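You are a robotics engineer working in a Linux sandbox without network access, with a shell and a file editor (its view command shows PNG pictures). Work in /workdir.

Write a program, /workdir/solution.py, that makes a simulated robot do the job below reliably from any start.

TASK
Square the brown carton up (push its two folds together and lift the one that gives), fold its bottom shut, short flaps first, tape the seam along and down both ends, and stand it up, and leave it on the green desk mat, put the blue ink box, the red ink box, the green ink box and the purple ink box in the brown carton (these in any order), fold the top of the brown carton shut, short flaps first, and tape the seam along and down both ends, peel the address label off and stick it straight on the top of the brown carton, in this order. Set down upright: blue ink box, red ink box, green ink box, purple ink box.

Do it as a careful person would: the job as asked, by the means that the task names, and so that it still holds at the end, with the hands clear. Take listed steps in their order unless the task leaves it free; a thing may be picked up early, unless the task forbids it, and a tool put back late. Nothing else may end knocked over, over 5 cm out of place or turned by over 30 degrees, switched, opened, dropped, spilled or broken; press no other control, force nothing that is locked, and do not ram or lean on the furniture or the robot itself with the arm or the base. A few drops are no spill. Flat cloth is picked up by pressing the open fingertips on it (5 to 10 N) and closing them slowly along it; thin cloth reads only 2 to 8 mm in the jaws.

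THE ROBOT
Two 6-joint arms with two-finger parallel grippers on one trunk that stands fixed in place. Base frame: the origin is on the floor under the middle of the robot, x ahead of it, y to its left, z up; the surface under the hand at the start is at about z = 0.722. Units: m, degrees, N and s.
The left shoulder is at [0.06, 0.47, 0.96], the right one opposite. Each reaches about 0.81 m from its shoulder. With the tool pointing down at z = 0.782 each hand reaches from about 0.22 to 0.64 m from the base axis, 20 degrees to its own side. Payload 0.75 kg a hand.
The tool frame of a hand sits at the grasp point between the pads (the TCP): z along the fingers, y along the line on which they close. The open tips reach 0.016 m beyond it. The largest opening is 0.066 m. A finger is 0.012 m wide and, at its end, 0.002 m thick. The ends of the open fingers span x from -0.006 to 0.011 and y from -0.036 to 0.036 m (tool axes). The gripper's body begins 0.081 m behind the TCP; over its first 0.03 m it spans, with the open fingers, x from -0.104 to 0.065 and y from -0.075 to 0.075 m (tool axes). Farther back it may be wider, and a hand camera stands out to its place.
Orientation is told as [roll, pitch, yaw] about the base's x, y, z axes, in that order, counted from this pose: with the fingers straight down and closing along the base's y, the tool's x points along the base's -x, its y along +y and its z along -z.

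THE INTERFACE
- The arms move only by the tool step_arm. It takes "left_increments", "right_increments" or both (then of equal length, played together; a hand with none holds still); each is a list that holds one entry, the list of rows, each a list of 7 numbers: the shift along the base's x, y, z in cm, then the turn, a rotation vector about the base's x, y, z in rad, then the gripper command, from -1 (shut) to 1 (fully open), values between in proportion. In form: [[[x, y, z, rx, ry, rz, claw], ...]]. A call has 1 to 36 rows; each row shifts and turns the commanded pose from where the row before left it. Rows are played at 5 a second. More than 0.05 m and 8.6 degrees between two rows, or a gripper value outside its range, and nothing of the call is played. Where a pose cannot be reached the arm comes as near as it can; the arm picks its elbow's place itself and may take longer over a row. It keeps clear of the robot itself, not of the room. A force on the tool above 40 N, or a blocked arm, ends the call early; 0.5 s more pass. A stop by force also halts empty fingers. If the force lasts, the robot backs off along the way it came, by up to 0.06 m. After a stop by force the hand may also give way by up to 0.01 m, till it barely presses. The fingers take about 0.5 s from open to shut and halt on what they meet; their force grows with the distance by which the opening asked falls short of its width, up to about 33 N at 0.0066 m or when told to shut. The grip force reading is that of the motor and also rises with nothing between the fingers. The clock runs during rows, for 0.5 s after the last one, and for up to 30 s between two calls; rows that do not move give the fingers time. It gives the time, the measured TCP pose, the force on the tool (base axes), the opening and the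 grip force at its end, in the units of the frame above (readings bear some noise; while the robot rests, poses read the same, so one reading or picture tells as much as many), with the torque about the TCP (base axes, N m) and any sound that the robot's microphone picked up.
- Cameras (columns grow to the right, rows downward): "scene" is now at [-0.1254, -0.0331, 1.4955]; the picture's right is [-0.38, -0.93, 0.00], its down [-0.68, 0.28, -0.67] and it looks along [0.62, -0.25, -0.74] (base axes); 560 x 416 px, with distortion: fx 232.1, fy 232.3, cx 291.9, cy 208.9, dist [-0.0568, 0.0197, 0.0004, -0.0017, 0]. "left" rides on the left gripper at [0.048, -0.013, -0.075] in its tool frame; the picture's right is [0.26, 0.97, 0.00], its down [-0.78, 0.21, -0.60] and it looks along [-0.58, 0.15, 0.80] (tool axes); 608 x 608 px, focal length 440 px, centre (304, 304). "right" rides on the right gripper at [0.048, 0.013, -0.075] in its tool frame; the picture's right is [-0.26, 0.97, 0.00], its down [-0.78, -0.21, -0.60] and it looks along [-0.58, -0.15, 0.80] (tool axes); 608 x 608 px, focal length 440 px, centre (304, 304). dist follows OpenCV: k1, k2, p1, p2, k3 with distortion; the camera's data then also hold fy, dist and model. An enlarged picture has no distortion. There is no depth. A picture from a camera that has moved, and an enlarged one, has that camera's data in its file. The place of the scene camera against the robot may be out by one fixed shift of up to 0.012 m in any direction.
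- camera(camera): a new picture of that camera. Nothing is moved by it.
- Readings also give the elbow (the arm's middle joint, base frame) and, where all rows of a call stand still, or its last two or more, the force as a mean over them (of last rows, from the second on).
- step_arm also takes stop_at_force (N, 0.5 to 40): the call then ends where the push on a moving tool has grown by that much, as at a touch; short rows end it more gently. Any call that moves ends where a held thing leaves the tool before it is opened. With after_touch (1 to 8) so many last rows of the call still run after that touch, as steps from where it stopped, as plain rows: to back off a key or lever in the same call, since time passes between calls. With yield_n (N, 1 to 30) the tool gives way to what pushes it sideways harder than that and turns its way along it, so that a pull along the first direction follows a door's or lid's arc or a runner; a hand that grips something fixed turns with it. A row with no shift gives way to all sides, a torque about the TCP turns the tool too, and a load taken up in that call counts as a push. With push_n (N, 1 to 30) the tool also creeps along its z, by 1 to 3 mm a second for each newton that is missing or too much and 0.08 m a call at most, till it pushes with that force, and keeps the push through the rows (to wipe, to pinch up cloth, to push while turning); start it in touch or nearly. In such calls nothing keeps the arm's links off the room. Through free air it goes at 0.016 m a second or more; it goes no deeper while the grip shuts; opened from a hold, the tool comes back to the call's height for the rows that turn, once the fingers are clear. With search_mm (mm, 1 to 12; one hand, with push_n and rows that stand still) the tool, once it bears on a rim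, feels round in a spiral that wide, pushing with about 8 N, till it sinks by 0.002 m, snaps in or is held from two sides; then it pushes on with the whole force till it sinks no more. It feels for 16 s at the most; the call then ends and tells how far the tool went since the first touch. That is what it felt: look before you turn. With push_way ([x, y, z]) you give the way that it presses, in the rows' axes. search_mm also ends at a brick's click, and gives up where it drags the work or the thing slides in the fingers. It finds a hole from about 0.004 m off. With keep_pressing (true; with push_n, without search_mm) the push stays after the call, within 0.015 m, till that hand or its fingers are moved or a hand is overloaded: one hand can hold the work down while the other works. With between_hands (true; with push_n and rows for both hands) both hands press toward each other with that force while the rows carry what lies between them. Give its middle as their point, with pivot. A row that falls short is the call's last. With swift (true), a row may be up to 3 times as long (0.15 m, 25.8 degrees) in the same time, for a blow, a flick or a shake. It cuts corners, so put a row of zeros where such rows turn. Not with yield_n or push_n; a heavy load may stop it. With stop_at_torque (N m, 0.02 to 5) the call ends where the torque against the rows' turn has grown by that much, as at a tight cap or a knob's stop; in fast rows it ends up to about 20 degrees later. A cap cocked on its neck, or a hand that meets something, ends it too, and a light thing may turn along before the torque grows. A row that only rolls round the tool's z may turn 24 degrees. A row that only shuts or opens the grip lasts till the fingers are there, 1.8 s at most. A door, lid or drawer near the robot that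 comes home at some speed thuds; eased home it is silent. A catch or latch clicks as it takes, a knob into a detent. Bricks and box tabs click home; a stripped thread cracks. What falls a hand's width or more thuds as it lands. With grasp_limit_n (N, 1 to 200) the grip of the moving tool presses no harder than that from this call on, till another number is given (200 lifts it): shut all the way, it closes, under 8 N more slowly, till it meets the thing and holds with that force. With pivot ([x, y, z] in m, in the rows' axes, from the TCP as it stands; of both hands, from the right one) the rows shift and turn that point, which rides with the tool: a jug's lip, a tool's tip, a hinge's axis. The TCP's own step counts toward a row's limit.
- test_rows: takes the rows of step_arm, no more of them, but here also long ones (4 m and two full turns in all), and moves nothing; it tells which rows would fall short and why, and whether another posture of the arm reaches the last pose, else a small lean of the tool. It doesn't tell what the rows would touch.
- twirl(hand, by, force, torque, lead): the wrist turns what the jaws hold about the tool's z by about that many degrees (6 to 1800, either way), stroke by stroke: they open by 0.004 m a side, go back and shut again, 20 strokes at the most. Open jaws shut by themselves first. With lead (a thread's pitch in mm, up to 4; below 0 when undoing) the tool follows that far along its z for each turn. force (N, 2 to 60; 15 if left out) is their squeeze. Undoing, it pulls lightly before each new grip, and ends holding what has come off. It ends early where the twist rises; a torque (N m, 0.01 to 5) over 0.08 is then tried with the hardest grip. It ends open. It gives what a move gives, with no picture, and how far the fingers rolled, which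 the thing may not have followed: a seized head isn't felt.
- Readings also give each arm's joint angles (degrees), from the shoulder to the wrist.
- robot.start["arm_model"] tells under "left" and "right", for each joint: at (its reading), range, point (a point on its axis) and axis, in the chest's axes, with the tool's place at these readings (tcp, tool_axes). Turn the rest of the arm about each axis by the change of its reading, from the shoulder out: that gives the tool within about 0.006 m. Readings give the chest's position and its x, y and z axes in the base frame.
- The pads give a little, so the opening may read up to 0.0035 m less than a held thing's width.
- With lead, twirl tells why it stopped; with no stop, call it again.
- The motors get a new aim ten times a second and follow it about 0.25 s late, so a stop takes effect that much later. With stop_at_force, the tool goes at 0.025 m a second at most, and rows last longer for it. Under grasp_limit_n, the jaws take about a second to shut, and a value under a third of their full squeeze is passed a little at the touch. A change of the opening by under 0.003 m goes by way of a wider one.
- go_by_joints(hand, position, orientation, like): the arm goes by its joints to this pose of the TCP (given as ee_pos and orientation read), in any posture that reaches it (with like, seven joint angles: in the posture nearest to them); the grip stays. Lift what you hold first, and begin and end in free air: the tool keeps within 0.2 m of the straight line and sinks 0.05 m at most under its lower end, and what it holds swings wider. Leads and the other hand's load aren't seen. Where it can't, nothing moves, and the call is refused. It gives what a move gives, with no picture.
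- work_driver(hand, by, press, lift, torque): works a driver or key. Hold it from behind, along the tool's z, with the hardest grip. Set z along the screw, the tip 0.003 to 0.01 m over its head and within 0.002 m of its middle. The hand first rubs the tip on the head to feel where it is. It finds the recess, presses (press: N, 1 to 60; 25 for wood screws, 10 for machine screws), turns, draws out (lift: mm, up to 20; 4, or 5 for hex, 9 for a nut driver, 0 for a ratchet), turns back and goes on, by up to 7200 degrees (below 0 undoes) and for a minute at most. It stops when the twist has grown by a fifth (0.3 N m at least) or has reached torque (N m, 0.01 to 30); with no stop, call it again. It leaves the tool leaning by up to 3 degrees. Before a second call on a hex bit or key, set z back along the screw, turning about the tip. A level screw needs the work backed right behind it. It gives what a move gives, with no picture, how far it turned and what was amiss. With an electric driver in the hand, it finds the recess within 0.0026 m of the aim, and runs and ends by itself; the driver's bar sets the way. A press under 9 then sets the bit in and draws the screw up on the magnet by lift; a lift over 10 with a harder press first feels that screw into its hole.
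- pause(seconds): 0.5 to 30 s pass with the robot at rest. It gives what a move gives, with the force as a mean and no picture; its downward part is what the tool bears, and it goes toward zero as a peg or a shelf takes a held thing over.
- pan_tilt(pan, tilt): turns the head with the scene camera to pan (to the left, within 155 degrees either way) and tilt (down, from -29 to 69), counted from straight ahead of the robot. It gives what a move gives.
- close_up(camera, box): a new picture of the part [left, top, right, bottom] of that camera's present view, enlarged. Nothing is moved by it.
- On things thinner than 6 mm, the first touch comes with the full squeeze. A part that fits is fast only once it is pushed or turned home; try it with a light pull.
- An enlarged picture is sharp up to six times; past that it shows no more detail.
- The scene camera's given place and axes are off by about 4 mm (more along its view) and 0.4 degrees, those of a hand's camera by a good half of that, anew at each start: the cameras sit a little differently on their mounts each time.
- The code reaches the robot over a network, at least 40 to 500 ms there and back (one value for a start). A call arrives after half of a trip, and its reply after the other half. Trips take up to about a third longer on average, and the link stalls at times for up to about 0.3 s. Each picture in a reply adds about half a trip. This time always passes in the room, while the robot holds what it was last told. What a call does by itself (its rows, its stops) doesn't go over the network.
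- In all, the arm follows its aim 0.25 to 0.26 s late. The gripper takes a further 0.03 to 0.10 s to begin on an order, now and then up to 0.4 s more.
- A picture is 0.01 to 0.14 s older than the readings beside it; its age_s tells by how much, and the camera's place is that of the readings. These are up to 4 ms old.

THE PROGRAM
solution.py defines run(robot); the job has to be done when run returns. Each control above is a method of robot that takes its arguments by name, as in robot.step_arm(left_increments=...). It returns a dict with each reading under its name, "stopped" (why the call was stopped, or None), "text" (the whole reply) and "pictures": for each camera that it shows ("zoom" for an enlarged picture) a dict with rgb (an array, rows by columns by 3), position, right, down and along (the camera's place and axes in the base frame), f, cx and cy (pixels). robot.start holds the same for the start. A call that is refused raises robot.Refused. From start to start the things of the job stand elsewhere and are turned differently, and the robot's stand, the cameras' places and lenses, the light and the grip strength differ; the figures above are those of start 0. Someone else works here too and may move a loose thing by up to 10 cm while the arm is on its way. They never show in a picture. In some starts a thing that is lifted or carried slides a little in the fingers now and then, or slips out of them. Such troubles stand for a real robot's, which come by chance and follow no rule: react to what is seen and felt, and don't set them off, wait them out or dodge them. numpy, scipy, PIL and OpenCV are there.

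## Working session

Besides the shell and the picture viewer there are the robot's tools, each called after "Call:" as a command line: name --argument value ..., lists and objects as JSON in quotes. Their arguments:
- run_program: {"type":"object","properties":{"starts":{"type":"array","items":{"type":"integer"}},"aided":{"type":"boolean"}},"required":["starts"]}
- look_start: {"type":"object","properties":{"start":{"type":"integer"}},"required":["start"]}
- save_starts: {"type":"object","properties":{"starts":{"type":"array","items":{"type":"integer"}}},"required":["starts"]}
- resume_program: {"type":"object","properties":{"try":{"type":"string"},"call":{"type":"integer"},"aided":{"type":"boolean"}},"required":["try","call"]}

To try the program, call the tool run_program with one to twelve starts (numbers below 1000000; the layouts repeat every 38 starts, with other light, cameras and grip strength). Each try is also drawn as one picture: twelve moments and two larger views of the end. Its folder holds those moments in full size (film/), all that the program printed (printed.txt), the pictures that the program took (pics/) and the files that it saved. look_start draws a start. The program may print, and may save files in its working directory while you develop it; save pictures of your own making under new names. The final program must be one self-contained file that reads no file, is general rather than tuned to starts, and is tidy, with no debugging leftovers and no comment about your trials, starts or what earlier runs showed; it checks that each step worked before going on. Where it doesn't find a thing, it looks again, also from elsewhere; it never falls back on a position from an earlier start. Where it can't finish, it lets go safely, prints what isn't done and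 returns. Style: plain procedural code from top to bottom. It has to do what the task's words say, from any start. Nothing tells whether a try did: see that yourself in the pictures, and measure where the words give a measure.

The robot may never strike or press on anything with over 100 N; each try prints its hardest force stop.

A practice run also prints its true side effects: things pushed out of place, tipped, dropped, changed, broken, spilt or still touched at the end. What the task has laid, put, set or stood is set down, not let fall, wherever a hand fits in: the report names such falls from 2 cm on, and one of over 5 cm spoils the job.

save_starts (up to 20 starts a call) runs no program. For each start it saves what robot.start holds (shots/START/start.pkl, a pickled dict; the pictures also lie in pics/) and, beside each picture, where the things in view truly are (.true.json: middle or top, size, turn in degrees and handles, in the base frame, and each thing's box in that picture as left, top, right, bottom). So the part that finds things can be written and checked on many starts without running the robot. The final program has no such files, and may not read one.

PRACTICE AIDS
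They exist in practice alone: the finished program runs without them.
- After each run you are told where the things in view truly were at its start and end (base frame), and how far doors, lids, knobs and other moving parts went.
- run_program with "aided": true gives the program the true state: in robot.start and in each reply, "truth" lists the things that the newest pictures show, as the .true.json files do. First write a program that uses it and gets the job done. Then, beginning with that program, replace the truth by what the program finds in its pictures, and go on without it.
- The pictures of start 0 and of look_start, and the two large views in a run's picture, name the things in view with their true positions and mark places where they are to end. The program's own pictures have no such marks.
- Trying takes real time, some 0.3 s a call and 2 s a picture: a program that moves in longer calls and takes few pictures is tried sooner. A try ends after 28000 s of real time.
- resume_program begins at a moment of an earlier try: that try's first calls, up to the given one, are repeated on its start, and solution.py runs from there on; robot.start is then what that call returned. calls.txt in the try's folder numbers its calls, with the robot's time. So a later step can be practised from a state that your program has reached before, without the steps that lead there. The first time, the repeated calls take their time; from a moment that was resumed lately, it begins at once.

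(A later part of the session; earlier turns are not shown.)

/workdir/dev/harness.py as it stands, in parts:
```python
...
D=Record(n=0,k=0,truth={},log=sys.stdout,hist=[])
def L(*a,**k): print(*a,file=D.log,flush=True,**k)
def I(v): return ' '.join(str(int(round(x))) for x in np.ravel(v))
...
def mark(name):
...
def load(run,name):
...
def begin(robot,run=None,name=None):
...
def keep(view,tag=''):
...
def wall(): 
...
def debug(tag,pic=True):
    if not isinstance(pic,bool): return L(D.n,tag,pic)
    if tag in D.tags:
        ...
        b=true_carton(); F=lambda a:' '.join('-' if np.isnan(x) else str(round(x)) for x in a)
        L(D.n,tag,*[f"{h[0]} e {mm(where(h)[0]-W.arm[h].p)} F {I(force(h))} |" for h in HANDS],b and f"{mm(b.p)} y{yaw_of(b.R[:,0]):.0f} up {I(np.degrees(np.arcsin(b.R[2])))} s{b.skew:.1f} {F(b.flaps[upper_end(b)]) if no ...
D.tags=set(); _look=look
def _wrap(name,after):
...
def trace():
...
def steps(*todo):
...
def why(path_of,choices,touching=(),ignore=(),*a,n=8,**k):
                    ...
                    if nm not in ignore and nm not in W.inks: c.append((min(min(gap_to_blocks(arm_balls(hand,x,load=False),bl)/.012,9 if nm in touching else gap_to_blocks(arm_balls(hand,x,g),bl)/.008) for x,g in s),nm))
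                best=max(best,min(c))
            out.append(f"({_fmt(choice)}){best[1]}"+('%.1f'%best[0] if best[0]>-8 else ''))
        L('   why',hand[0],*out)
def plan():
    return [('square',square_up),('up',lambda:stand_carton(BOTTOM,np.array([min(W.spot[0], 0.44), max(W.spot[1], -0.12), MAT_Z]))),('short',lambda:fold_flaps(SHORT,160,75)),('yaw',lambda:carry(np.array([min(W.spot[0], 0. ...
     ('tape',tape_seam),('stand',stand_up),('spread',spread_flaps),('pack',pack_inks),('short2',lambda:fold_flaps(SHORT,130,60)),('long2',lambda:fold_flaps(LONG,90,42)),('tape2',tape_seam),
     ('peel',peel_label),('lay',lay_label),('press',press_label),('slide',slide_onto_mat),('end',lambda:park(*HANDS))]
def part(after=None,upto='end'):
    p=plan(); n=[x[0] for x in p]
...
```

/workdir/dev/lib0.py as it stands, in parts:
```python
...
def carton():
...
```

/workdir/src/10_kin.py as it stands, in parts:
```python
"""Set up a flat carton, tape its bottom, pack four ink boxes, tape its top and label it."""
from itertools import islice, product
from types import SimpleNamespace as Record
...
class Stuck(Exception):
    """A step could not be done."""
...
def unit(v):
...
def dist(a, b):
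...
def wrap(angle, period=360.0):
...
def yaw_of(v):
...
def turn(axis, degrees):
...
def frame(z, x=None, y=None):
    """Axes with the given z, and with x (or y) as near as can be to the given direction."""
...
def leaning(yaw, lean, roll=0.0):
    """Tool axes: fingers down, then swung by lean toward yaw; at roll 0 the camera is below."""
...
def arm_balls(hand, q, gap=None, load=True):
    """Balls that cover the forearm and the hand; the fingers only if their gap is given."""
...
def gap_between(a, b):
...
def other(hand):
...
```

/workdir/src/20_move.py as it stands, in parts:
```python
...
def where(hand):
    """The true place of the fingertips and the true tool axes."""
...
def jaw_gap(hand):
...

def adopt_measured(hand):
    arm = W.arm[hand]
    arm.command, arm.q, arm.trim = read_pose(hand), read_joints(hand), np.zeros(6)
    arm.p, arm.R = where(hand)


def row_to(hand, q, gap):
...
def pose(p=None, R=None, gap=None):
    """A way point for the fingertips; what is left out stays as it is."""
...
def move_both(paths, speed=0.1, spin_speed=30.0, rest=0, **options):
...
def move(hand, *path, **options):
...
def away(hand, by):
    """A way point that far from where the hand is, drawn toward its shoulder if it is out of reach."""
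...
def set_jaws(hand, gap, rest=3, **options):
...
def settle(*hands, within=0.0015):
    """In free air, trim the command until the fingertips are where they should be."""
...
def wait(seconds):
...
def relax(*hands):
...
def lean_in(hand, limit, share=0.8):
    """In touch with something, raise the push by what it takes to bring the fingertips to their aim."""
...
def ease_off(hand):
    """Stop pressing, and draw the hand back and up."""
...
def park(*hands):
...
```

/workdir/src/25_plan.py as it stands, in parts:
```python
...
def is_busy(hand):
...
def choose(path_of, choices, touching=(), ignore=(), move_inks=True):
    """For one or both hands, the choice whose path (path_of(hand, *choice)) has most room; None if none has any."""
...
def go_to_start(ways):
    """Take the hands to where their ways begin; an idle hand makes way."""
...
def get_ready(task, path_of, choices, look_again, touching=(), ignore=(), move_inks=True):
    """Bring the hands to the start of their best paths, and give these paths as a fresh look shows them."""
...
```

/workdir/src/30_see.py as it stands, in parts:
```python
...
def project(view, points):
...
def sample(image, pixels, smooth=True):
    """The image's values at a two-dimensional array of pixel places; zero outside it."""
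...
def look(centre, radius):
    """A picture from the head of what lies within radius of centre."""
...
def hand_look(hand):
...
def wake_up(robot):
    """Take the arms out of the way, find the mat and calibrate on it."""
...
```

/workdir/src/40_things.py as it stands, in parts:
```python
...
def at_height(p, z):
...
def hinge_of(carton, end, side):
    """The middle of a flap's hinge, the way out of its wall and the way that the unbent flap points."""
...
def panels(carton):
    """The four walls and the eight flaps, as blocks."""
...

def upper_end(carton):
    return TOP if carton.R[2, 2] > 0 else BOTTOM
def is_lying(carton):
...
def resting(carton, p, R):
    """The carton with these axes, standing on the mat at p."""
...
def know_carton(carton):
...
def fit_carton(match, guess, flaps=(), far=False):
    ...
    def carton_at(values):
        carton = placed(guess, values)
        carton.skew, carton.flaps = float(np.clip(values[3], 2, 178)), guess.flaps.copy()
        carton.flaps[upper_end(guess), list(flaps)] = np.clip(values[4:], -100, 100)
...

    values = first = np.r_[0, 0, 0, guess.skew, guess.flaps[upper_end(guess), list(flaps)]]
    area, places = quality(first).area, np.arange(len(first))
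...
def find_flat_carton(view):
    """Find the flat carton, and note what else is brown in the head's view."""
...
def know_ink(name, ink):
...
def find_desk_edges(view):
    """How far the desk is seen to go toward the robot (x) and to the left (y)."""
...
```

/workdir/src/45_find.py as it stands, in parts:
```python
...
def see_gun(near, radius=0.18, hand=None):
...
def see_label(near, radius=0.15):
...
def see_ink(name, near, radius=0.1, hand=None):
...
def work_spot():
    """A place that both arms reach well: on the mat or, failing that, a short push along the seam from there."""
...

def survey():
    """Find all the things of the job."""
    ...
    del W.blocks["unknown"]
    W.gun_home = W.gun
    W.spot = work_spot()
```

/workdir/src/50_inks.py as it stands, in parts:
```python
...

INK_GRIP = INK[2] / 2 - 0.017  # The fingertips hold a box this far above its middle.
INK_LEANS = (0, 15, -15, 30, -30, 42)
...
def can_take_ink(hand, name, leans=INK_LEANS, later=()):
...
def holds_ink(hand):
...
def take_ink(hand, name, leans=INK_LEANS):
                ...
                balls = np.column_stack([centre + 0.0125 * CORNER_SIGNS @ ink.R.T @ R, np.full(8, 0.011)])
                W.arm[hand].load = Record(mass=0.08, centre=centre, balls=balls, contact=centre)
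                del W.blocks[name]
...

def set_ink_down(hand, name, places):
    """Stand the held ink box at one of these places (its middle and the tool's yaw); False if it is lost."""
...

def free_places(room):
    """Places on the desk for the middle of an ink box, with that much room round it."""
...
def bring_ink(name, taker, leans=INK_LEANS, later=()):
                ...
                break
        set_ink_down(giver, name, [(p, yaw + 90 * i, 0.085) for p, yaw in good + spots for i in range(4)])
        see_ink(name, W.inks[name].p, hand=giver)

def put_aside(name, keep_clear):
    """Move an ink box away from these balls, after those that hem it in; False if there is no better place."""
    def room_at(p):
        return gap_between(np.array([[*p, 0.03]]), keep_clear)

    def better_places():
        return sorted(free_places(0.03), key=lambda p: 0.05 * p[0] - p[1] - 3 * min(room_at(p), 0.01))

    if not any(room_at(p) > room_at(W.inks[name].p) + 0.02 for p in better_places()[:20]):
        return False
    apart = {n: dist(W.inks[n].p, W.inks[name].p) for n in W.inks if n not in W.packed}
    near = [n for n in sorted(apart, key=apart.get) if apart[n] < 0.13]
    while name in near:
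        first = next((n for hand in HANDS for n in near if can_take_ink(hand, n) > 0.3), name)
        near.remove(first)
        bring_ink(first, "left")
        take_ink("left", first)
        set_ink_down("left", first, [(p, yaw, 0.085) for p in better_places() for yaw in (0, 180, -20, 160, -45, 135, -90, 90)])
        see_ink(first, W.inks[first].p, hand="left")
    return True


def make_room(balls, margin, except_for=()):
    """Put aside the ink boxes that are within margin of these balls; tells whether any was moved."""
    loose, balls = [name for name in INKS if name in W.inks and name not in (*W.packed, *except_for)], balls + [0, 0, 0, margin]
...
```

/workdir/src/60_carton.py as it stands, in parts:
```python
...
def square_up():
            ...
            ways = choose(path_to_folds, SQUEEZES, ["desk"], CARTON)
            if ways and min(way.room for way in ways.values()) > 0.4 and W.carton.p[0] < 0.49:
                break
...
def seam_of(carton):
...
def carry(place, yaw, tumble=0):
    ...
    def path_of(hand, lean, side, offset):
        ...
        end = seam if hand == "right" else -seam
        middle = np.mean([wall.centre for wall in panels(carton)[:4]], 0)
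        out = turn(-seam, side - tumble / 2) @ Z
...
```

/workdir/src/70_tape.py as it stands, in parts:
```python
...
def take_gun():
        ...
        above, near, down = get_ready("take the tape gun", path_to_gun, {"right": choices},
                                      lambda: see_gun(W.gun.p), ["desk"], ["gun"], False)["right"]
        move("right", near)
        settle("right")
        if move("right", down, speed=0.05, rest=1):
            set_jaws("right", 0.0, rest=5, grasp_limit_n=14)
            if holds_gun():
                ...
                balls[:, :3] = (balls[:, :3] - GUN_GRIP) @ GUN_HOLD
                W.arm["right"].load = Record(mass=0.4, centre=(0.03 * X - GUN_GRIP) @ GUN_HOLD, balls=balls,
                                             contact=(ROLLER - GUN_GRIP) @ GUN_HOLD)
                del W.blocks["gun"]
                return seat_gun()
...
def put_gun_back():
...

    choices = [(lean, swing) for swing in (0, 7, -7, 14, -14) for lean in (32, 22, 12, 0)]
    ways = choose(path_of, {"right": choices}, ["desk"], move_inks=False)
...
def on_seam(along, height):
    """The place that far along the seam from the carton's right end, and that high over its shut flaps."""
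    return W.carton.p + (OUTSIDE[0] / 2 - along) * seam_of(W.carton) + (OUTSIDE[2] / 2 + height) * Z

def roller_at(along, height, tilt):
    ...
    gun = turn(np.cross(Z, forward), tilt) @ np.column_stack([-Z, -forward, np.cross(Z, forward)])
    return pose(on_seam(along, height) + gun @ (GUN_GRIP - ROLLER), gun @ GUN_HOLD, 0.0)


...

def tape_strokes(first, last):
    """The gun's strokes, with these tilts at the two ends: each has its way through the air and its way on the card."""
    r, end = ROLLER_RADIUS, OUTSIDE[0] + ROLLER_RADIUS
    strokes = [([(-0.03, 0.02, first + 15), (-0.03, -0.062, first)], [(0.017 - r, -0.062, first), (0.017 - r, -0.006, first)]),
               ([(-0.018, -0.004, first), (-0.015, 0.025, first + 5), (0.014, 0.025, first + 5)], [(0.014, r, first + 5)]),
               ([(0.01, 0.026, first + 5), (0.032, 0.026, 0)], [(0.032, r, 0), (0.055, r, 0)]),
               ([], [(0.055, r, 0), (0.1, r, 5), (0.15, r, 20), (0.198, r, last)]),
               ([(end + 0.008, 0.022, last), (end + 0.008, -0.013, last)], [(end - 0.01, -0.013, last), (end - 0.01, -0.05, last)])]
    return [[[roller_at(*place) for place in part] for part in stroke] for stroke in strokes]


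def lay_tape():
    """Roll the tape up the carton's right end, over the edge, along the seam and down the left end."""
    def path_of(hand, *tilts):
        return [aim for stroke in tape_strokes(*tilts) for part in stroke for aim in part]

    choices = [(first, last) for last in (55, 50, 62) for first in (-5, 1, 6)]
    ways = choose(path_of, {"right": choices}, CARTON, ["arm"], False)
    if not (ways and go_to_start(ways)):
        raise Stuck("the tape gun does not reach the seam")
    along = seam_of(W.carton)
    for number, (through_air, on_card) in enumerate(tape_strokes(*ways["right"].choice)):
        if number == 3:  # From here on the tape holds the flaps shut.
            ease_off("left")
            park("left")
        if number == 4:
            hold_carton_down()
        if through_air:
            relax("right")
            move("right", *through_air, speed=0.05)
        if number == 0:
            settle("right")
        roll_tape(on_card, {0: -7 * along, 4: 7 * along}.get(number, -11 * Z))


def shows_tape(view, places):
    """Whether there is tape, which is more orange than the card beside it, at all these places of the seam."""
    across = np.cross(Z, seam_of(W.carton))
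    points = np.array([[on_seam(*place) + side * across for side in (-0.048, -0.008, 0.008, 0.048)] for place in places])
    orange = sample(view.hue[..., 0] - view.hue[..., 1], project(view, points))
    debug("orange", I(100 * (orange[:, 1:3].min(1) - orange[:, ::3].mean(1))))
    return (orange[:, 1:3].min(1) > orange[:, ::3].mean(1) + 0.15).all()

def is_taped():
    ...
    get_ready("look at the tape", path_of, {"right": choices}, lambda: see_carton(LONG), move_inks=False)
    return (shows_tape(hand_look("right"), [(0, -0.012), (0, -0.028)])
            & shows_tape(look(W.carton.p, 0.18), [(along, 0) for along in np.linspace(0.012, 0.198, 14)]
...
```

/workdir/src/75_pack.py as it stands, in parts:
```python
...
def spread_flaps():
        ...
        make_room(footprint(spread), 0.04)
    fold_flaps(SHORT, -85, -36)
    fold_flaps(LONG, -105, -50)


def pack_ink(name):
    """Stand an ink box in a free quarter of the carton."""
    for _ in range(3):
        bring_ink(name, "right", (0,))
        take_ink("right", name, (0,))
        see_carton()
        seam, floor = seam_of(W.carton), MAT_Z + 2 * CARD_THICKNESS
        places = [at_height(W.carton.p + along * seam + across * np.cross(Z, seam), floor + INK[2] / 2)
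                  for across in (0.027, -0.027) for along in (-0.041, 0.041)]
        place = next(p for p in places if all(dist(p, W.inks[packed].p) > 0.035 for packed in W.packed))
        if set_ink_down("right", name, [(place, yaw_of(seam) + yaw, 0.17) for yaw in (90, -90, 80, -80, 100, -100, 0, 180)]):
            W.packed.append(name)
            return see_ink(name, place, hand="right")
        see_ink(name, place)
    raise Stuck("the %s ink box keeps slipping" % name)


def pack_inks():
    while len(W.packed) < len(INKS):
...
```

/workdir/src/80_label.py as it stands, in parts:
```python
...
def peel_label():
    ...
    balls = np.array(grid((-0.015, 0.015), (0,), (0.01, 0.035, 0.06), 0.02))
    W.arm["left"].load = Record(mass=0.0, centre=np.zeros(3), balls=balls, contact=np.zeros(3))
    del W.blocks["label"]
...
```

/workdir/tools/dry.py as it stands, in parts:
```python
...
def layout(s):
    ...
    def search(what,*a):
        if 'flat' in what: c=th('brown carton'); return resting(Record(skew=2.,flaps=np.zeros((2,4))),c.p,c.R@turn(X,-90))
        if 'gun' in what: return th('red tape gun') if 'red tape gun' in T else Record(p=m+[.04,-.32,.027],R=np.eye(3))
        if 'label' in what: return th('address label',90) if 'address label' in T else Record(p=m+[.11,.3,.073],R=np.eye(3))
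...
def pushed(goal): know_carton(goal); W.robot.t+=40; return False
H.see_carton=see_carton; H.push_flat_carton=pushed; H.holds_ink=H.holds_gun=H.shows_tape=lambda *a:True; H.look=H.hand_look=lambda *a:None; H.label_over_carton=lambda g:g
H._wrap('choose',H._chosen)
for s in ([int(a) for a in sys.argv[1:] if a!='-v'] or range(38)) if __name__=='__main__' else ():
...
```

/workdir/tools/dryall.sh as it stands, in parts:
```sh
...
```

```bash
cd /workdir
cat > src/65_flaps.py <<'E'
# ---------------------------------------------------------------- the flaps

def flap_angles(sides):
    return W.carton.flaps[upper_end(W.carton), list(sides)]


def side_of(hand, sides):
    """Which of two opposite sides is that hand's."""
    return sorted(sides, key=lambda side: hinge_of(W.carton, TOP, side)[0][1])[hand == "left"]


def bend_flaps(sides, goals, look_again):
    """With a fingertip, bend each hand's flap to its angle (outward if negative); gives the ways back."""
    def on_flap(hand, angle, lean, swing, roll):
        hinge, out, up = hinge_of(W.carton, upper_end(W.carton), side[hand])
        along, depth = np.cross(out, up), 0.0275 if goals[hand] > 100 else 0.02 if way > 0 else 0.0145
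        lean = min(lean, np.interp(angle, [0, 90, 135, 165], [50, 35, 20, 12]))
        touch = turn(along, way * max(way * angle, 24 - way * lean))  # At first the finger's slope meets the flap's edge.
        p = hinge + FLAP * turn(along, angle) @ up + touch @ ((CARD_THICKNESS / 2 + 0.0037 * way) * out - depth * up)
        return pose(p, frame(sin(swing) * along - cos(swing) * turn(along, -lean) @ up, y=roll * out), 0.0)

    def angles_of(hand):
        count = int(np.abs(list(goals.values()) - flap_angles(side.values())).mean() / 9) + 2
        return np.linspace(flap_angles([side[hand]])[0], goals[hand], count)

    def path_of(hand, *choice):
        angles = angles_of(hand)
        path = [on_flap(hand, angle, *choice) for angle in (angles[0] - 18 * way, *angles)]
        beside = path[0].p + 0.02 * (angles[0] * way < -20) * hinge_of(W.carton, TOP, side[hand])[1]
        return [pose(beside + 0.06 * Z, path[0].R, 0.0), pose(beside, path[0].R)] + path[1:]

    side, way = {hand: side_of(hand, sides) for hand in goals}, np.sign(max(goals.values()))
    leans = (50, 35, 22, 12) if way > 0 else (0, -15, 15)
    choices = [(lean, swing, roll) for lean in leans for swing in (0, 20, -20, 35, -35, 48, -48) for roll in (1, -1)]
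    paths = get_ready("bend the flaps", path_of, dict.fromkeys(goals, choices), look_again, ["walls", SHORT], [sides])
    move_both({hand: path[:1] for hand, path in paths.items()})
    settle(*paths)
    move_both({hand: path[1:3] for hand, path in paths.items()}, speed=0.06)
    for i in range(3, min(map(len, paths.values()))):
        for hand in paths:
            _, out, up = hinge_of(W.carton, upper_end(W.carton), side[hand])
            W.arm[hand].push = turn(np.cross(out, up), np.diff(angles_of(hand))[0]) @ W.arm[hand].push
        if not move_both({hand: path[i:i + 1] for hand, path in paths.items()}, speed=0.04):
            break
        if i % 3 == 0: debug("flaps", False)
        for hand in paths:
            lean_in(hand, 14 if sides == LONG else 8)
    move_both({hand: [pose()] for hand in paths})
    debug("flaps")
    ways_back = {}
    for hand, path in paths.items():
        ways_back[hand] = [aim for aim, angle in zip(path[2:i], angles_of(hand)) if angle / goals[hand] > 0.42][::-1] or [path[2]]
    for hand in paths:
        W.carton.flaps[upper_end(W.carton), side[hand]] = 0.58 * goals[hand]
    know_carton(W.carton)
    return ways_back


def release_flaps(sides, ways_back):
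    """Give the creases time to set, then follow the flaps as they spring back."""
    wait(15)
    relax(*HANDS)
    move_both(ways_back, speed=0.05)
    outward = 0.02 * np.sign(flap_angles(sides)[0])
    move_both({hand: [away(hand, outward * hinge_of(W.carton, TOP, side_of(hand, sides))[1] + 0.08 * Z)] for hand in HANDS})
    if sides == SHORT:
        park("left")
    see_carton(sides)


def fold_flaps(sides, left, right, enough):
    """Bend two opposite flaps to these angles, until both stay at that angle at least."""
    for _ in range(4):
        if (flap_angles(sides) / enough).min() >= 1:
            return
        release_flaps(sides, bend_flaps(sides, {"left": left, "right": right}, see_carton))
    raise Stuck("the carton's flaps spring back")


def pin_short_flap():
    """Lay the left fingers on the left short flap and on its hinge, which holds both the flap and the carton down."""
    def path_of(hand, lean, roll):
        seam = seam_of(W.carton)
        R, p = leaning(yaw_of(seam), lean, roll), on_seam(0.02, 0.0003 * (lean - 62)) + 0.018 * np.cross(Z, seam)
        return [pose(p + 0.06 * Z, R, 0.0), pose(p + 0.025 * Z), pose(p)]

    choices = [(lean, roll) for roll in (0, 180) for lean in (62, 56, 50, 44)]
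    _, near, down = get_ready("hold the flap", path_of, {"left": choices}, see_carton, ["walls"], [SHORT])["left"]
    move("left", near)
    settle("left")
    move("left", down, speed=0.04)
    W.arm["left"].push = -28 * Z
    move("left", down, rest=2)
    debug("flaps")


def fold_flaps_in_turn():
    """Fold the long flaps one after the other: the ink boxes keep the left short flap from being bent until it stays."""
    pin_short_flap()
    ways_back = bend_flaps(LONG, {"right": 90}, lambda: None)
    W.arm["right"].push = -28 * Z
    move("right", pose(), rest=1)
    ease_off("left")
    ways_back.update(bend_flaps(LONG, {"left": 90}, lambda: None))
    release_flaps(LONG, ways_back)
E
cat > /tmp/e.py <<'E'
from ed import *
sub('20','''                adopt_measured(hand)
            return False
    return True
''','''                adopt_measured(hand)
            if "left the tool" in W.reading["text"]:
                raise Stuck("something has slipped out of the fingers")
            return False
    return True
''')
# carton middle, skew limits
sub('40','''def upper_end(carton):''','''def middle_of(carton):
    return (hinge_of(carton, TOP, 0)[0] + hinge_of(carton, BOTTOM, 2)[0]) / 2


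def upper_end(carton):''')
sub('40','float(np.clip(values[3], 2, 178))','float(np.clip(values[3], 90 - play_in_skew, 90 + play_in_skew))')
sub('40','''    values = first = np.r_[0, 0, 0, guess.skew''','''    play_in_skew = 1.7 if guess.flaps[BOTTOM, 0] > 70 else 88  # Folded flaps keep the walls square.
    values = first = np.r_[0, 0, 0, guess.skew''')
sub('60','middle = np.mean([wall.centre for wall in panels(carton)[:4]], 0)','middle = middle_of(carton)')
sub('60','> 0.4 and W.carton.p[0] < 0.49','> 0.46 and W.carton.p[0] < 0.49')
# tape
sub('70','return W.carton.p + (OUTSIDE[0] / 2 - along)','return middle_of(W.carton) + (OUTSIDE[0] / 2 - along)')
sub('70','''    return pose(on_seam(along, height) + gun @ (GUN_GRIP - ROLLER), gun @ GUN_HOLD, 0.0)
''','''    return pose(on_seam(along, height) - gun @ GUN_HOLD @ W.arm["right"].load.contact, gun @ GUN_HOLD, 0.0)


def sight_roller():
    """The gun sits a little differently in each grip: see from its roll of tape how far to the side the roller is."""
    p, R = where("right")
    hub, axle = p + R @ GUN_HOLD.T @ (ROLL - GUN_GRIP), R @ GUN_HOLD[2]
    view = look(hub, 0.12)
    up, asides = unit(np.cross(axle, view.p - hub)), np.arange(-60, 61) / 1000
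    front = np.array([hub + 0.054 * turn(axle, angle) @ np.cross(up, axle) for angle in range(-16, 17)])
    tape = sample((view.kind == TAPE).astype(np.float32), project(view, front[:, None] + asides[:, None] * axle))
    score = np.correlate(tape.mean(0), np.repeat([-3, 1, -3], [8, 49, 8]) / 49, "same")
    aside = 1.55 * np.average(asides, weights=np.maximum(score - score.max() + 0.1, 0))
    debug("orange", f"aside {1000 * aside:.0f} q {score.max():.2f}")
    if score.max() < 0.3 or abs(aside) > 0.035:
        raise Stuck("the tape gun sits askew in the hand")
    W.arm["right"].load.contact = (ROLLER + (aside + 0.008) * Z - GUN_GRIP) @ GUN_HOLD


def feel_roller():
    """With the roller on the carton's top, note how far it stands out from the hand."""
    arm = W.arm["right"]
    arm.load.contact = arm.load.contact + (where("right")[0][2] - arm.p[2] - 0.002) * GUN_HOLD[0]
''')
between('70','def tape_strokes','def shows_tape','''def tape_strokes(first, last):
    """The gun's strokes, with these tilts at the two ends: each has its way through the air and its way on the card."""
    r, end = ROLLER_RADIUS, OUTSIDE[0] + ROLLER_RADIUS
    strokes = [([(-0.03, 0.02, first + 15), (-0.03, -0.062, first)], [(0.017 - r, -0.062, first), (0.017 - r, -0.006, first)]),
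               ([(-0.018, -0.004, first), (-0.015, 0.027, first + 5), (0.018, 0.027, first + 5)], [(0.018, r, first + 5)]),
               ([(0.014, 0.028, first + 5), (0.034, 0.028, 0)], [(0.034, r, 0), (0.055, r, 0)]),
               ([], [(0.055, r, 0), (0.1, r, 5), (0.15, r, 20), (0.201, r, last)]),
               ([(end + 0.008, 0.022, last), (end + 0.008, -0.013, last)], [(end - 0.01, -0.013, last), (end - 0.01, -0.05, last)])]
    return [[[roller_at(*place) for place in part] for part in stroke] for stroke in strokes]


def lay_tape():
    """Roll the tape up the carton's right end, over the edge, along the seam and down the left end."""
    def path_of(hand, *tilts):
        return [aim for stroke in tape_strokes(*tilts) for part in stroke for aim in part]

    choices = [(first, last) for last in (55, 50, 62) for first in (-5, 1, 6)]
    ways = choose(path_of, {"right": choices}, CARTON, ["arm"], False)
    if not (ways and go_to_start(ways)):
        raise Stuck("the tape gun does not reach the seam")
    sight_roller()
    along = seam_of(W.carton)
    for number, push in enumerate([-7 * along, -11 * Z, -11 * Z, -11 * Z, 7 * along]):
        if number == 3:  # From here on the tape holds the flaps shut.
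            feel_roller()
            ease_off("left")
            park("left")
        if number == 4:
            hold_carton_down()
        through_air, on_card = tape_strokes(*ways["right"].choice)[number]
        if through_air:
            relax("right")
            move("right", *through_air, speed=0.05)
        if number == 0:
            settle("right")
        roll_tape(on_card, push)


''')
sub('70','''def shows_tape(view, places):
    """Whether there is tape, which is more orange than the card beside it, at all these places of the seam."""''','''def shows_tape(view, places, margin):
    """Whether there is tape, which is more orange than the card beside it, at all these places of the seam."""''')
sub('70','''    orange = sample(view.hue[..., 0] - view.hue[..., 1], project(view, points))''','''    orange = sample(cv2.blur(view.hue[..., 0] - view.hue[..., 1], (5, 5)), project(view, points))''')
sub('70','orange[:, ::3].mean(1) + 0.15).all()','orange[:, ::3].mean(1) + margin).all()')
between('70','    return (shows_tape(hand_look',None,'''    view, depths = look(W.carton.p, 0.18), (-0.012, -0.027)
    return (shows_tape(hand_look("right"), [(0, depth) for depth in depths], 0.035)
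            & shows_tape(view, [(along, 0) for along in np.linspace(0.013, 0.195, 14)], 0.15)
            & shows_tape(view, [(OUTSIDE[0], depth) for depth in depths], 0.045))


def tape_seam():
    hold_flaps_shut()
    take_gun()
    lay_tape()
    ease_off("right")
    ease_off("left")
    park("left")
    put_gun_back()
    if not is_taped():
        raise Stuck("the tape does not cover the whole seam")
''')
sub('70','''                W.arm["right"].load = Record(mass=0.4, centre=(0.03 * X - GUN_GRIP) @ GUN_HOLD, balls=balls,
                                             contact=(ROLLER - GUN_GRIP) @ GUN_HOLD)
                del W.blocks["gun"]''','''                W.arm["right"].load = Record(name="gun", mass=0.4, centre=(0.03 * X - GUN_GRIP) @ GUN_HOLD, balls=balls,
                                             contact=(ROLLER + 0.008 * Z - GUN_GRIP) @ GUN_HOLD)
                del W.blocks["gun"]
                if W.gun_left and dist(W.gun.p, W.gun_left.p) > 0.02:  # Someone has given it another place.
                    W.gun_home = W.gun
                W.gun_left = None''')
sub('70','''    choices = [(lean, swing) for swing in (0, 7, -7, 14, -14)''','''    W.gun = W.gun_home
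    choices = [(lean, swing) for swing in (0, 7, -7, 14, -14)''')
sub('70','''    see_gun(W.gun.p)


def on_seam''','''    see_gun(W.gun.p)
    W.gun_left = W.gun


def on_seam''')
sub('45','    W.gun_home = W.gun\n','    W.gun_home = W.gun_left = W.gun\n')
# inks
sub('50','INK[2] / 2 - 0.017','INK[2] / 2 - 0.0155')
sub('50','Record(mass=0.08,','Record(name=name, mass=0.08,')
between('50','def set_ink_down','def free_places','''def set_ink_down(hand, places):
    """Stand the held ink box at one of these places: its middle, the tool's yaw and the height to come down from."""
    arm = W.arm[hand]
    name, held, centre = arm.load.name, turn(Z, 90 - yaw_of(arm.R[:, 1])) @ arm.R, arm.load.centre

    def path_of(hand, place, yaw, height):
        R = turn(Z, yaw) @ held
        p = place - R @ centre
        return [pose(p + height * Z, R, INK[0]), pose(p + 0.02 * Z), pose(p, gap=0.049)]

    ways = None
    for first in range(0, len(places), 24):
        more = choose(path_of, {hand: places[first:first + 24]}, W.packed, move_inks=False)
        if more and (ways is None or more[hand].room > ways[hand].room):
            ways = more
        if ways and ways[hand].room > 0.6:
            break
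    if ways is None:
        raise Stuck("there is no room to set the %s ink box down" % name)
    place, yaw, _ = ways[hand].choice
    above, near, down = path_of(hand, *ways[hand].choice)
    if not (holds_ink(hand) and go_to_start(ways)):
        raise Stuck("the %s ink box is not carried over" % name)
    settle(hand)
    if move(hand, near, speed=0.06):
        settle(hand)
        move(hand, pose(down.p - 0.001 * Z), speed=0.02, rest=1)
    arm.load = None
    know_ink(name, Record(p=place, R=turn(Z, yaw)))
    set_jaws(hand, down.gap, grasp_limit_n=200)
    move(hand, pose(at_height(arm.p, max(arm.p[2], above.p[2]))), speed=0.06)


''')
sub('50','set_ink_down(giver, name, ','set_ink_down(giver, ')
between('50','def put_aside','def make_room','''def put_aside(name, keep_clear):
    """Move an ink box away from these balls, after those that hem it in; False if there is no better place."""
    def room_at(p):
        return gap_between(np.array([[*p, 0.03]]), keep_clear)

    def better_places():
        return sorted(free_places(0.03), key=lambda p: 0.05 * p[0] - p[1] - 3 * min(room_at(p), 0.01))

    room = room_at(W.inks[name].p)
    if not any(room_at(p) > room + 0.02 for p in better_places()[:20]):
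        return False
    apart = {n: dist(W.inks[n].p, W.inks[name].p) for n in W.inks if n not in W.packed}
    near = [n for n in sorted(apart, key=apart.get) if apart[n] < 0.13]
    while name in near:
        first = next((n for hand in HANDS for n in near if can_take_ink(hand, n) > 0.3), name)
        near.remove(first)
        bring_ink(first, "left")
        take_ink("left", first)
        set_ink_down("left", [(p, yaw, 0.085) for p in better_places() for yaw in (0, 180, -20, 160, -45, 135, -90, 90)])
        see_ink(first, W.inks[first].p, hand="left")
    return room_at(W.inks[name].p) > room + 0.008


''')
between('75','def pack_ink(','def pack_inks','''def pack_ink(name):
    """Stand an ink box in the carton: two go between the short bottom flaps and two on the left one."""
    bring_ink(name, "right", (0,))
    take_ink("right", name, (0,))
    see_carton()
    seam, middle = seam_of(W.carton), at_height(middle_of(W.carton), MAT_Z + INK[2] / 2)
    places = [middle + along * seam + across * np.cross(Z, seam) + layers * CARD_THICKNESS * Z
              for along, layers in ((0.005, 1), (-0.046, 2)) for across in (0.02, -0.033)]
    place = next(p for p in places if all(dist(p, W.inks[packed].p) > 0.03 for packed in W.packed))
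    set_ink_down("right", [(place, yaw_of(seam) + yaw, 0.17) for yaw in (90, -90, 83, -83, 97, -97)])
    W.packed.append(name)
    see_ink(name, place, hand="right")


''')
sub('75','''    fold_flaps(SHORT, -85, -36)
    fold_flaps(LONG, -105, -50)''','''    fold_flaps(SHORT, -85, -85, -36)
    fold_flaps(LONG, -105, -105, -50)''')
f='/workdir/dev/harness.py'
sub(f,"fold_flaps(SHORT,160,75)","fold_flaps(SHORT,160,160,75)"); sub(f,"('long',lambda:fold_flaps(LONG,90,42))","('long',lambda:fold_flaps(LONG,90,90,42))")
sub(f,"fold_flaps(SHORT,130,60)","fold_flaps(SHORT,125,160,58)"); sub(f,"('long2',lambda:fold_flaps(LONG,90,42))","('long2',fold_flaps_in_turn)")
sub(f,"up {I(np.degrees(np.arcsin(b.R[2])))}","up {I(np.degrees(np.arcsin(np.clip(b.R[2],-1,1))))}")
sub('/workdir/tools/dry.py',"H.label_over_carton=lambda g:g","H.label_over_carton=lambda g:g; H.sight_roller=lambda:None")
E
PYTHONPATH=tools python3 /tmp/e.py && python3 tools/dry.py 14 -v | sed -n '/== spread/,$p' | cut -c1-150 | grep -v path_to_ink | head -40
```

```text
== spread
285 choose set_ink_down l(287 71 753,240,0.085) r1.00 0s
299 choose set_ink_down r(425 -108 757,56,0.17) r0.94 0s
310 choose set_ink_down l(287 71 753,240,0.085) r1.00 0s
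323 choose set_ink_down r(396 -152 757,56,0.17) r0.78 0s
334 choose set_ink_down l(287 71 753,240,0.085) r1.00 0s
348 choose set_ink_down r(383 -80 760,56,0.17) r0.46 0s
359 choose set_ink_down l(287 71 753,240,0.085) r1.00 0s
372 choose set_ink_down r(353 -124 760,56,0.17) r0.46 0s
== pack
378 choose bend_flaps l(35,0,-1) r1.00 r(35,-20,-1) r0.68 1s
== short2
410 choose pin_short_flap l(62,0) r0.67 0s
415 choose bend_flaps None 0s
   why r (50,0,1)wrist0.3 (50,0,-1)wrist0.5 (50,20,1)wrist3.0 (50,20,-1)wrist3.2 (50,-20,1)deck-0.5 (50,-20,-1)wrist0.9 (50,35,1)walls1.6 (50,35,-1)wa
14 1108 FAIL long2 there is no room to bend the flaps fold_flaps_in_turn:100 bend_flaps:35 get_ready:86
```

```bash
cd /workdir && cat > /tmp/e.py <<'E'
from ed import *
f='/workdir/dev/harness.py'
sub(f,"                best=max(best,min(c))","                m=W.arm[other(hand)]\n                if is_busy(other(hand)) and 'arm' not in ignore: c.append((min(gap_between(arm_balls(hand,x,g),arm_balls(other(hand),m.q,m.gap)) for x,g in s)/.015,'mate'))\n                best=max(best,min(c))")
sub(f,"n=8,","n=14,")
E
PYTHONPATH=tools python3 /tmp/e.py && python3 tools/dry.py 14 -v | tail -2 | cut -c1-400
```

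```text
   why r (50,0,1)mate-1.0 (50,0,-1)mate-1.0 (50,20,1)mate-0.6 (50,20,-1)mate-0.8 (50,-20,1)mate-1.0 (50,-20,-1)mate-1.0 (50,35,1)mate-0.1 (50,35,-1)mate-0.4 (50,-35,1)deck-3.4 (50,-35,-1)mate-1.1 (50,48,1)walls-0.0 (50,48,-1)mate-0.2 (50,-48,1)deck-4.1 (50,-48,-1)mate-1.8
14 1107 FAIL long2 there is no room to bend the flaps fold_flaps_in_turn:100 bend_flaps:35 get_ready:86
```

```bash
cd /workdir && cat > /tmp/e.py <<'E'
from ed import *
sub('65','[50, 35, 20, 12]','[50, 42, 20, 12]')
sub('65','leaning(yaw_of(seam), lean, roll), on_seam(0.02, 0.0003 * (lean - 62))','leaning(yaw_of(seam) - 20, lean, roll), on_seam(0.188, 0.0003 * (lean - 62))')
E
PYTHONPATH=tools python3 /tmp/e.py && python3 tools/dry.py 14 -v | sed -n '/== pack/,$p' | cut -c1-250
```

```text
== pack
376 choose bend_flaps l(35,0,-1) r1.00 r(35,-20,-1) r0.68 1s
== short2
408 choose pin_short_flap l(62,0) r0.88 0s
414 choose bend_flaps r(50,20,1) r1.00 0s
439 choose bend_flaps l(50,20,1) r1.00 0s
== long2
464 choose hold_flaps_shut l(50,0) r1.00 0s
469 choose path_to_gun r(0,-5) r1.00 0s
475 choose lay_tape r(-5,55) r1.00 0s
490 choose hold_carton_down l(0.11,70,58) r1.00 0s
501 choose put_gun_back r(0,-7) r1.00 0s
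505 choose is_taped r(25,10,0) r1.00 0s
== tape2
507 choose peel_label l(72,90,0) r1.00 0s
== peel
514 choose lay_label l(62) r1.00 0s
== lay
521 choose press_label r(25,130,180) r0.71 0s
== press
== slide
== end
14 1397 square168 up32 short69 yaw35 long48 tape128 stand131 spread107 pack296 short266 long2102 tape2133 peel23 lay13 press44 slide1 end1
```

```bash
cd /workdir && cat > src/90_run.py <<'E'
# ---------------------------------------------------------------- the job

def shut_bottom():
    place = np.array([min(W.spot[0], 0.44), max(W.spot[1], -0.12), MAT_Z])
    stand_carton(BOTTOM, place)
    debug("mark", "up")
    if flap_angles(LONG).max() < 25:
        fold_flaps(SHORT, 160, 160, 75)
    debug("mark", "short")
    if abs(yaw_of(seam_of(W.carton)) - TAPING_YAW) > 9 or dist(W.carton.p[:2], place[:2]) > 0.04:
        carry(place, TAPING_YAW)
    debug("mark", "yaw")
    fold_flaps(LONG, 90, 90, 42)


def tape_bottom():
    shut_bottom()
    tape_seam()


def stand_up():
    stand_carton(TOP, np.array([np.clip(W.spot[0], W.mat[0] - 0.04, W.mat[0] + 0.04), *W.mat[1:]]))
    drag_carton(W.spot, TAPING_YAW)


def shut_top():
    if flap_angles(LONG).max() < 25:
        fold_flaps(LONG, -105, -105, -50)
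        release_flaps(SHORT, bend_flaps(SHORT, {"left": 125, "right": 160}, see_carton))
        debug("mark", "short2")
        fold_flaps_in_turn()
    fold_flaps(LONG, 90, 90, 42)


def let_go():
    """Take the hands off the work, put down the gun or the ink box that they hold, and park them."""
    for hand in ("right", "left"):
        arm = W.arm[hand]
        if arm.load and arm.load.name != "label" and jaw_gap(hand) < 0.01:
            arm.load = None
        if not arm.load and jaw_gap(hand) > arm.gap + 0.001:
            set_jaws(hand, min(jaw_gap(hand) + 0.012, OPEN), grasp_limit_n=200)
        if np.abs(arm.q - PARKED[hand]).max() > 1:
            ease_off(hand)
    park(*(hand for hand in HANDS if not W.arm[hand].load))
    for hand, arm in W.arm.items():
        if arm.load and arm.load.name == "gun":
            put_gun_back()
        elif arm.load and arm.load.name in INKS:
            set_ink_down(hand, [(p, yaw, 0.085) for p in free_places(0.04) for yaw in range(0, 360, 90)])
        park(hand)


def persist(step, tries=5):
    """Do a step of the job, from a fresh look at the desk; after a mishap, let go and begin it again."""
    for tries_left in reversed(range(tries)):
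        try:
            park(*HANDS)
            look_round()
            return step()
        except (Stuck, W.robot.Refused) as trouble:
            debug("trouble", trouble)
            if not tries_left:
                raise
            print("Beginning the step again:", trouble)
            with suppress(Stuck):
                let_go()


STEPS = [("square the carton up", square_up), ("fold its bottom shut", shut_bottom), ("tape its bottom", tape_bottom),
         ("stand it up", stand_up), ("open its top", spread_flaps), ("put the ink boxes in", pack_inks),
         ("fold its top shut", shut_top), ("tape its top", tape_seam), ("stick the label on", stick_label),
         ("leave it on the mat", slide_onto_mat)]


def run(robot):
    to_do = list(STEPS)
    try:
        wake_up(robot)
        survey()
        while to_do:
            persist(to_do[0][1])
            del to_do[0]
        park(*HANDS)
        print("The job is done.")
    except (Stuck, robot.Refused) as trouble:
        print("Stopped: %s. Not done: %s." % (trouble, "; ".join(name for name, _ in to_do) or "park the hands"))
        with suppress(Stuck, robot.Refused):
            let_go()
E
cat >> src/80_label.py <<'E'


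def stick_label():
    peel_label()
    debug("mark", "peel")
    lay_label()
    debug("mark", "lay")
    press_label()
E
cat > /tmp/e.py <<'E'
from ed import *
sub('10','from itertools','from contextlib import suppress\nfrom itertools')
between('65','    for i in range(3, min(','def release_flaps','''    for i in range(3, min(map(len, paths.values()))):
        for hand in paths:
            _, out, up = hinge_of(W.carton, upper_end(W.carton), side[hand])
            W.arm[hand].push = turn(np.cross(out, up), np.diff(angles_of(hand))[0]) @ W.arm[hand].push
        went = move_both({hand: path[i:i + 1] for hand, path in paths.items()}, speed=0.04)
        if i % 2 == 0: debug("flaps", False)
        if not went or max(dist(where(hand)[0], path[i].p) for hand, path in paths.items()) > 0.035:
            debug("flaps")
            relax(*paths)
            move_both({hand: path[i - 2::-1] for hand, path in paths.items()}, speed=0.06)
            raise Stuck("the flaps do not give")
        for hand in paths:
            lean_in(hand, 14 if sides == LONG else 8)
    move_both({hand: [pose()] for hand in paths})
    debug("flaps")
    ways_back = {hand: [aim for aim, angle in zip(path[2:], angles_of(hand)) if angle / goals[hand] > 0.42][::-1]
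                 for hand, path in paths.items()}
    W.carton.flaps[upper_end(W.carton), list(side.values())] = 0.58 * np.array(list(goals.values()))
    know_carton(W.carton)
    return ways_back


''')
between('45','def survey',None,'''def look_round():
    """See where all the things of the job are now."""
    flaps = range(4) if not is_lying(W.carton) and abs(wrap(yaw_of(W.carton.R[:, 0]) - TAPING_YAW, 180)) < 25 else ()
    try:
        see_carton(flaps)
    except Stuck:  # It may have fallen over.
        see_carton(range(4), [resting(W.carton, W.carton.p + way * np.cross(W.carton.R[:, 0], Z) / 800,
                                      W.carton.R @ turn(X, way)) for way in (-90, 90)])
    see_gun(*((W.gun.p,) if W.gun else (W.mat, DESK_RADIUS)))
    for name in INKS:
        if name not in W.packed:
            see_ink(name, *((W.inks[name].p,) if name in W.inks else (at_height(W.mat, MAT_Z + INK[2] / 2), DESK_RADIUS)))


def survey():
    """Find all the things of the job, and choose where to work."""
    W.inks, W.packed, W.gun = {}, [], None
    know_carton(search("the flat carton", lambda view, *_: find_flat_carton(view), W.mat, DESK_RADIUS))
    W.desk_front, W.desk_left = find_desk_edges(W.backdrop.view)
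    look_round()
    see_label(W.mat, DESK_RADIUS)
    del W.blocks["unknown"]
    W.gun_home = W.gun_left = W.gun
    W.spot = work_spot()
''')
sub('80','Record(mass=0.0,','Record(name="label", mass=0.0,')
f='/workdir/dev/harness.py'
sub(f,"    if not isinstance(pic,bool): return L(D.n,tag,pic)","""    if tag=='mark': return None if pic in D.marked or not D.marking else (D.marked.add(pic),mark(pic))
    if tag=='trouble':
        import traceback
        L('TROUBLE',D.n,repr(pic),[f'{t.name}:{t.lineno}' for t in traceback.extract_tb(pic.__traceback__) if t.name not in('g','steps','<lambda>','persist')])
        if D.marking: keep(_look(W.mat,.4),'trouble')
        return
    if not isinstance(pic,bool): return L(D.n,tag,pic)""")
sub(f,"D.tags=set(); _look=look","D.tags=set(); _look=look; D.marked=set(); D.marking=False; D.tries=5")
sub(f,"    trace()\n","    trace(); D.marking=True\n")
between(f,'def plan():','def part','''def plan():
    return [(n,lambda f=f:persist(f,D.tries)) for n,(_,f) in zip('square long tape stand spread pack long2 tape2 label slide'.split(),STEPS)]+[('end',lambda:park(*HANDS))]
''')
sub('/workdir/tools/dry.py',"H._wrap('choose',H._chosen)","H._wrap('choose',H._chosen); D.tries=1")
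sub('/workdir/tools/dry.py',"        if 'gun' in what: return","        if 'gun' in what and W.gun: return W.gun\n        if 'gun' in what: return")
E
PYTHONPATH=tools python3 /tmp/e.py && bash tools/dryall.sh
```

```text
0 1507;1 1449;2 1498;3 1395;4 1518;5 1455;6 1384;7 1430;8 1501;9 1527;10 1518;11 1536;12 1471;13 1536;14 1463;15 1602;16 1558;17 1457;18 1393;19 1514;20 1556;21 1505;22 1567;23 1515;24 1468;26 1414;27 1447;28 1434;29 1546;30 1511;31 1512;32 1508;33 1420;34 1642;35 1459;36 1629;37 1433;
25 1107 FAIL long2 there is no room to bend the flaps persist:60 shut_top:29 bend_flaps:35 get_ready:86 
    why r (50,0,1)reach (50,0,-1)reach (50,20,1)reach (50,20,-1)reach (50,-20,1)reach (50,-20,-1)reach (50,35,1)reach (50,35,-1)reach (50,-35,1)reach (50,-35,-1)reach (50,48,1)reach (50,48,-1)reach (5
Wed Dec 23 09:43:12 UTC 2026
```

```bash
cd /workdir && cat > solution.py <<'E'
import sys; sys.path.insert(0,'/workdir/dev')
from harness import *
def run(robot):
    P=begin(robot); D.tags={'tape','label','flaps'}; D.tries=3
    steps(('cal',lambda:wake_up(P)),('survey',survey),*part())
E
cat > tools/ov.sh <<'E'
for d in /workdir/runs/$1*; do echo "$(basename $d): $(grep '^== mark' $d/log.txt | tail -${2:-20} | awk '{printf "%s:%s@%d ", $3,$5,$7}')"; grep 'FAIL\|TROUBLE' $d/log.txt | cut -c1-200; grep '!!' $d/log.txt | grep -v 'heard: [rs]' | cut -c1-100; done; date
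E
```

```text
(no output)
```

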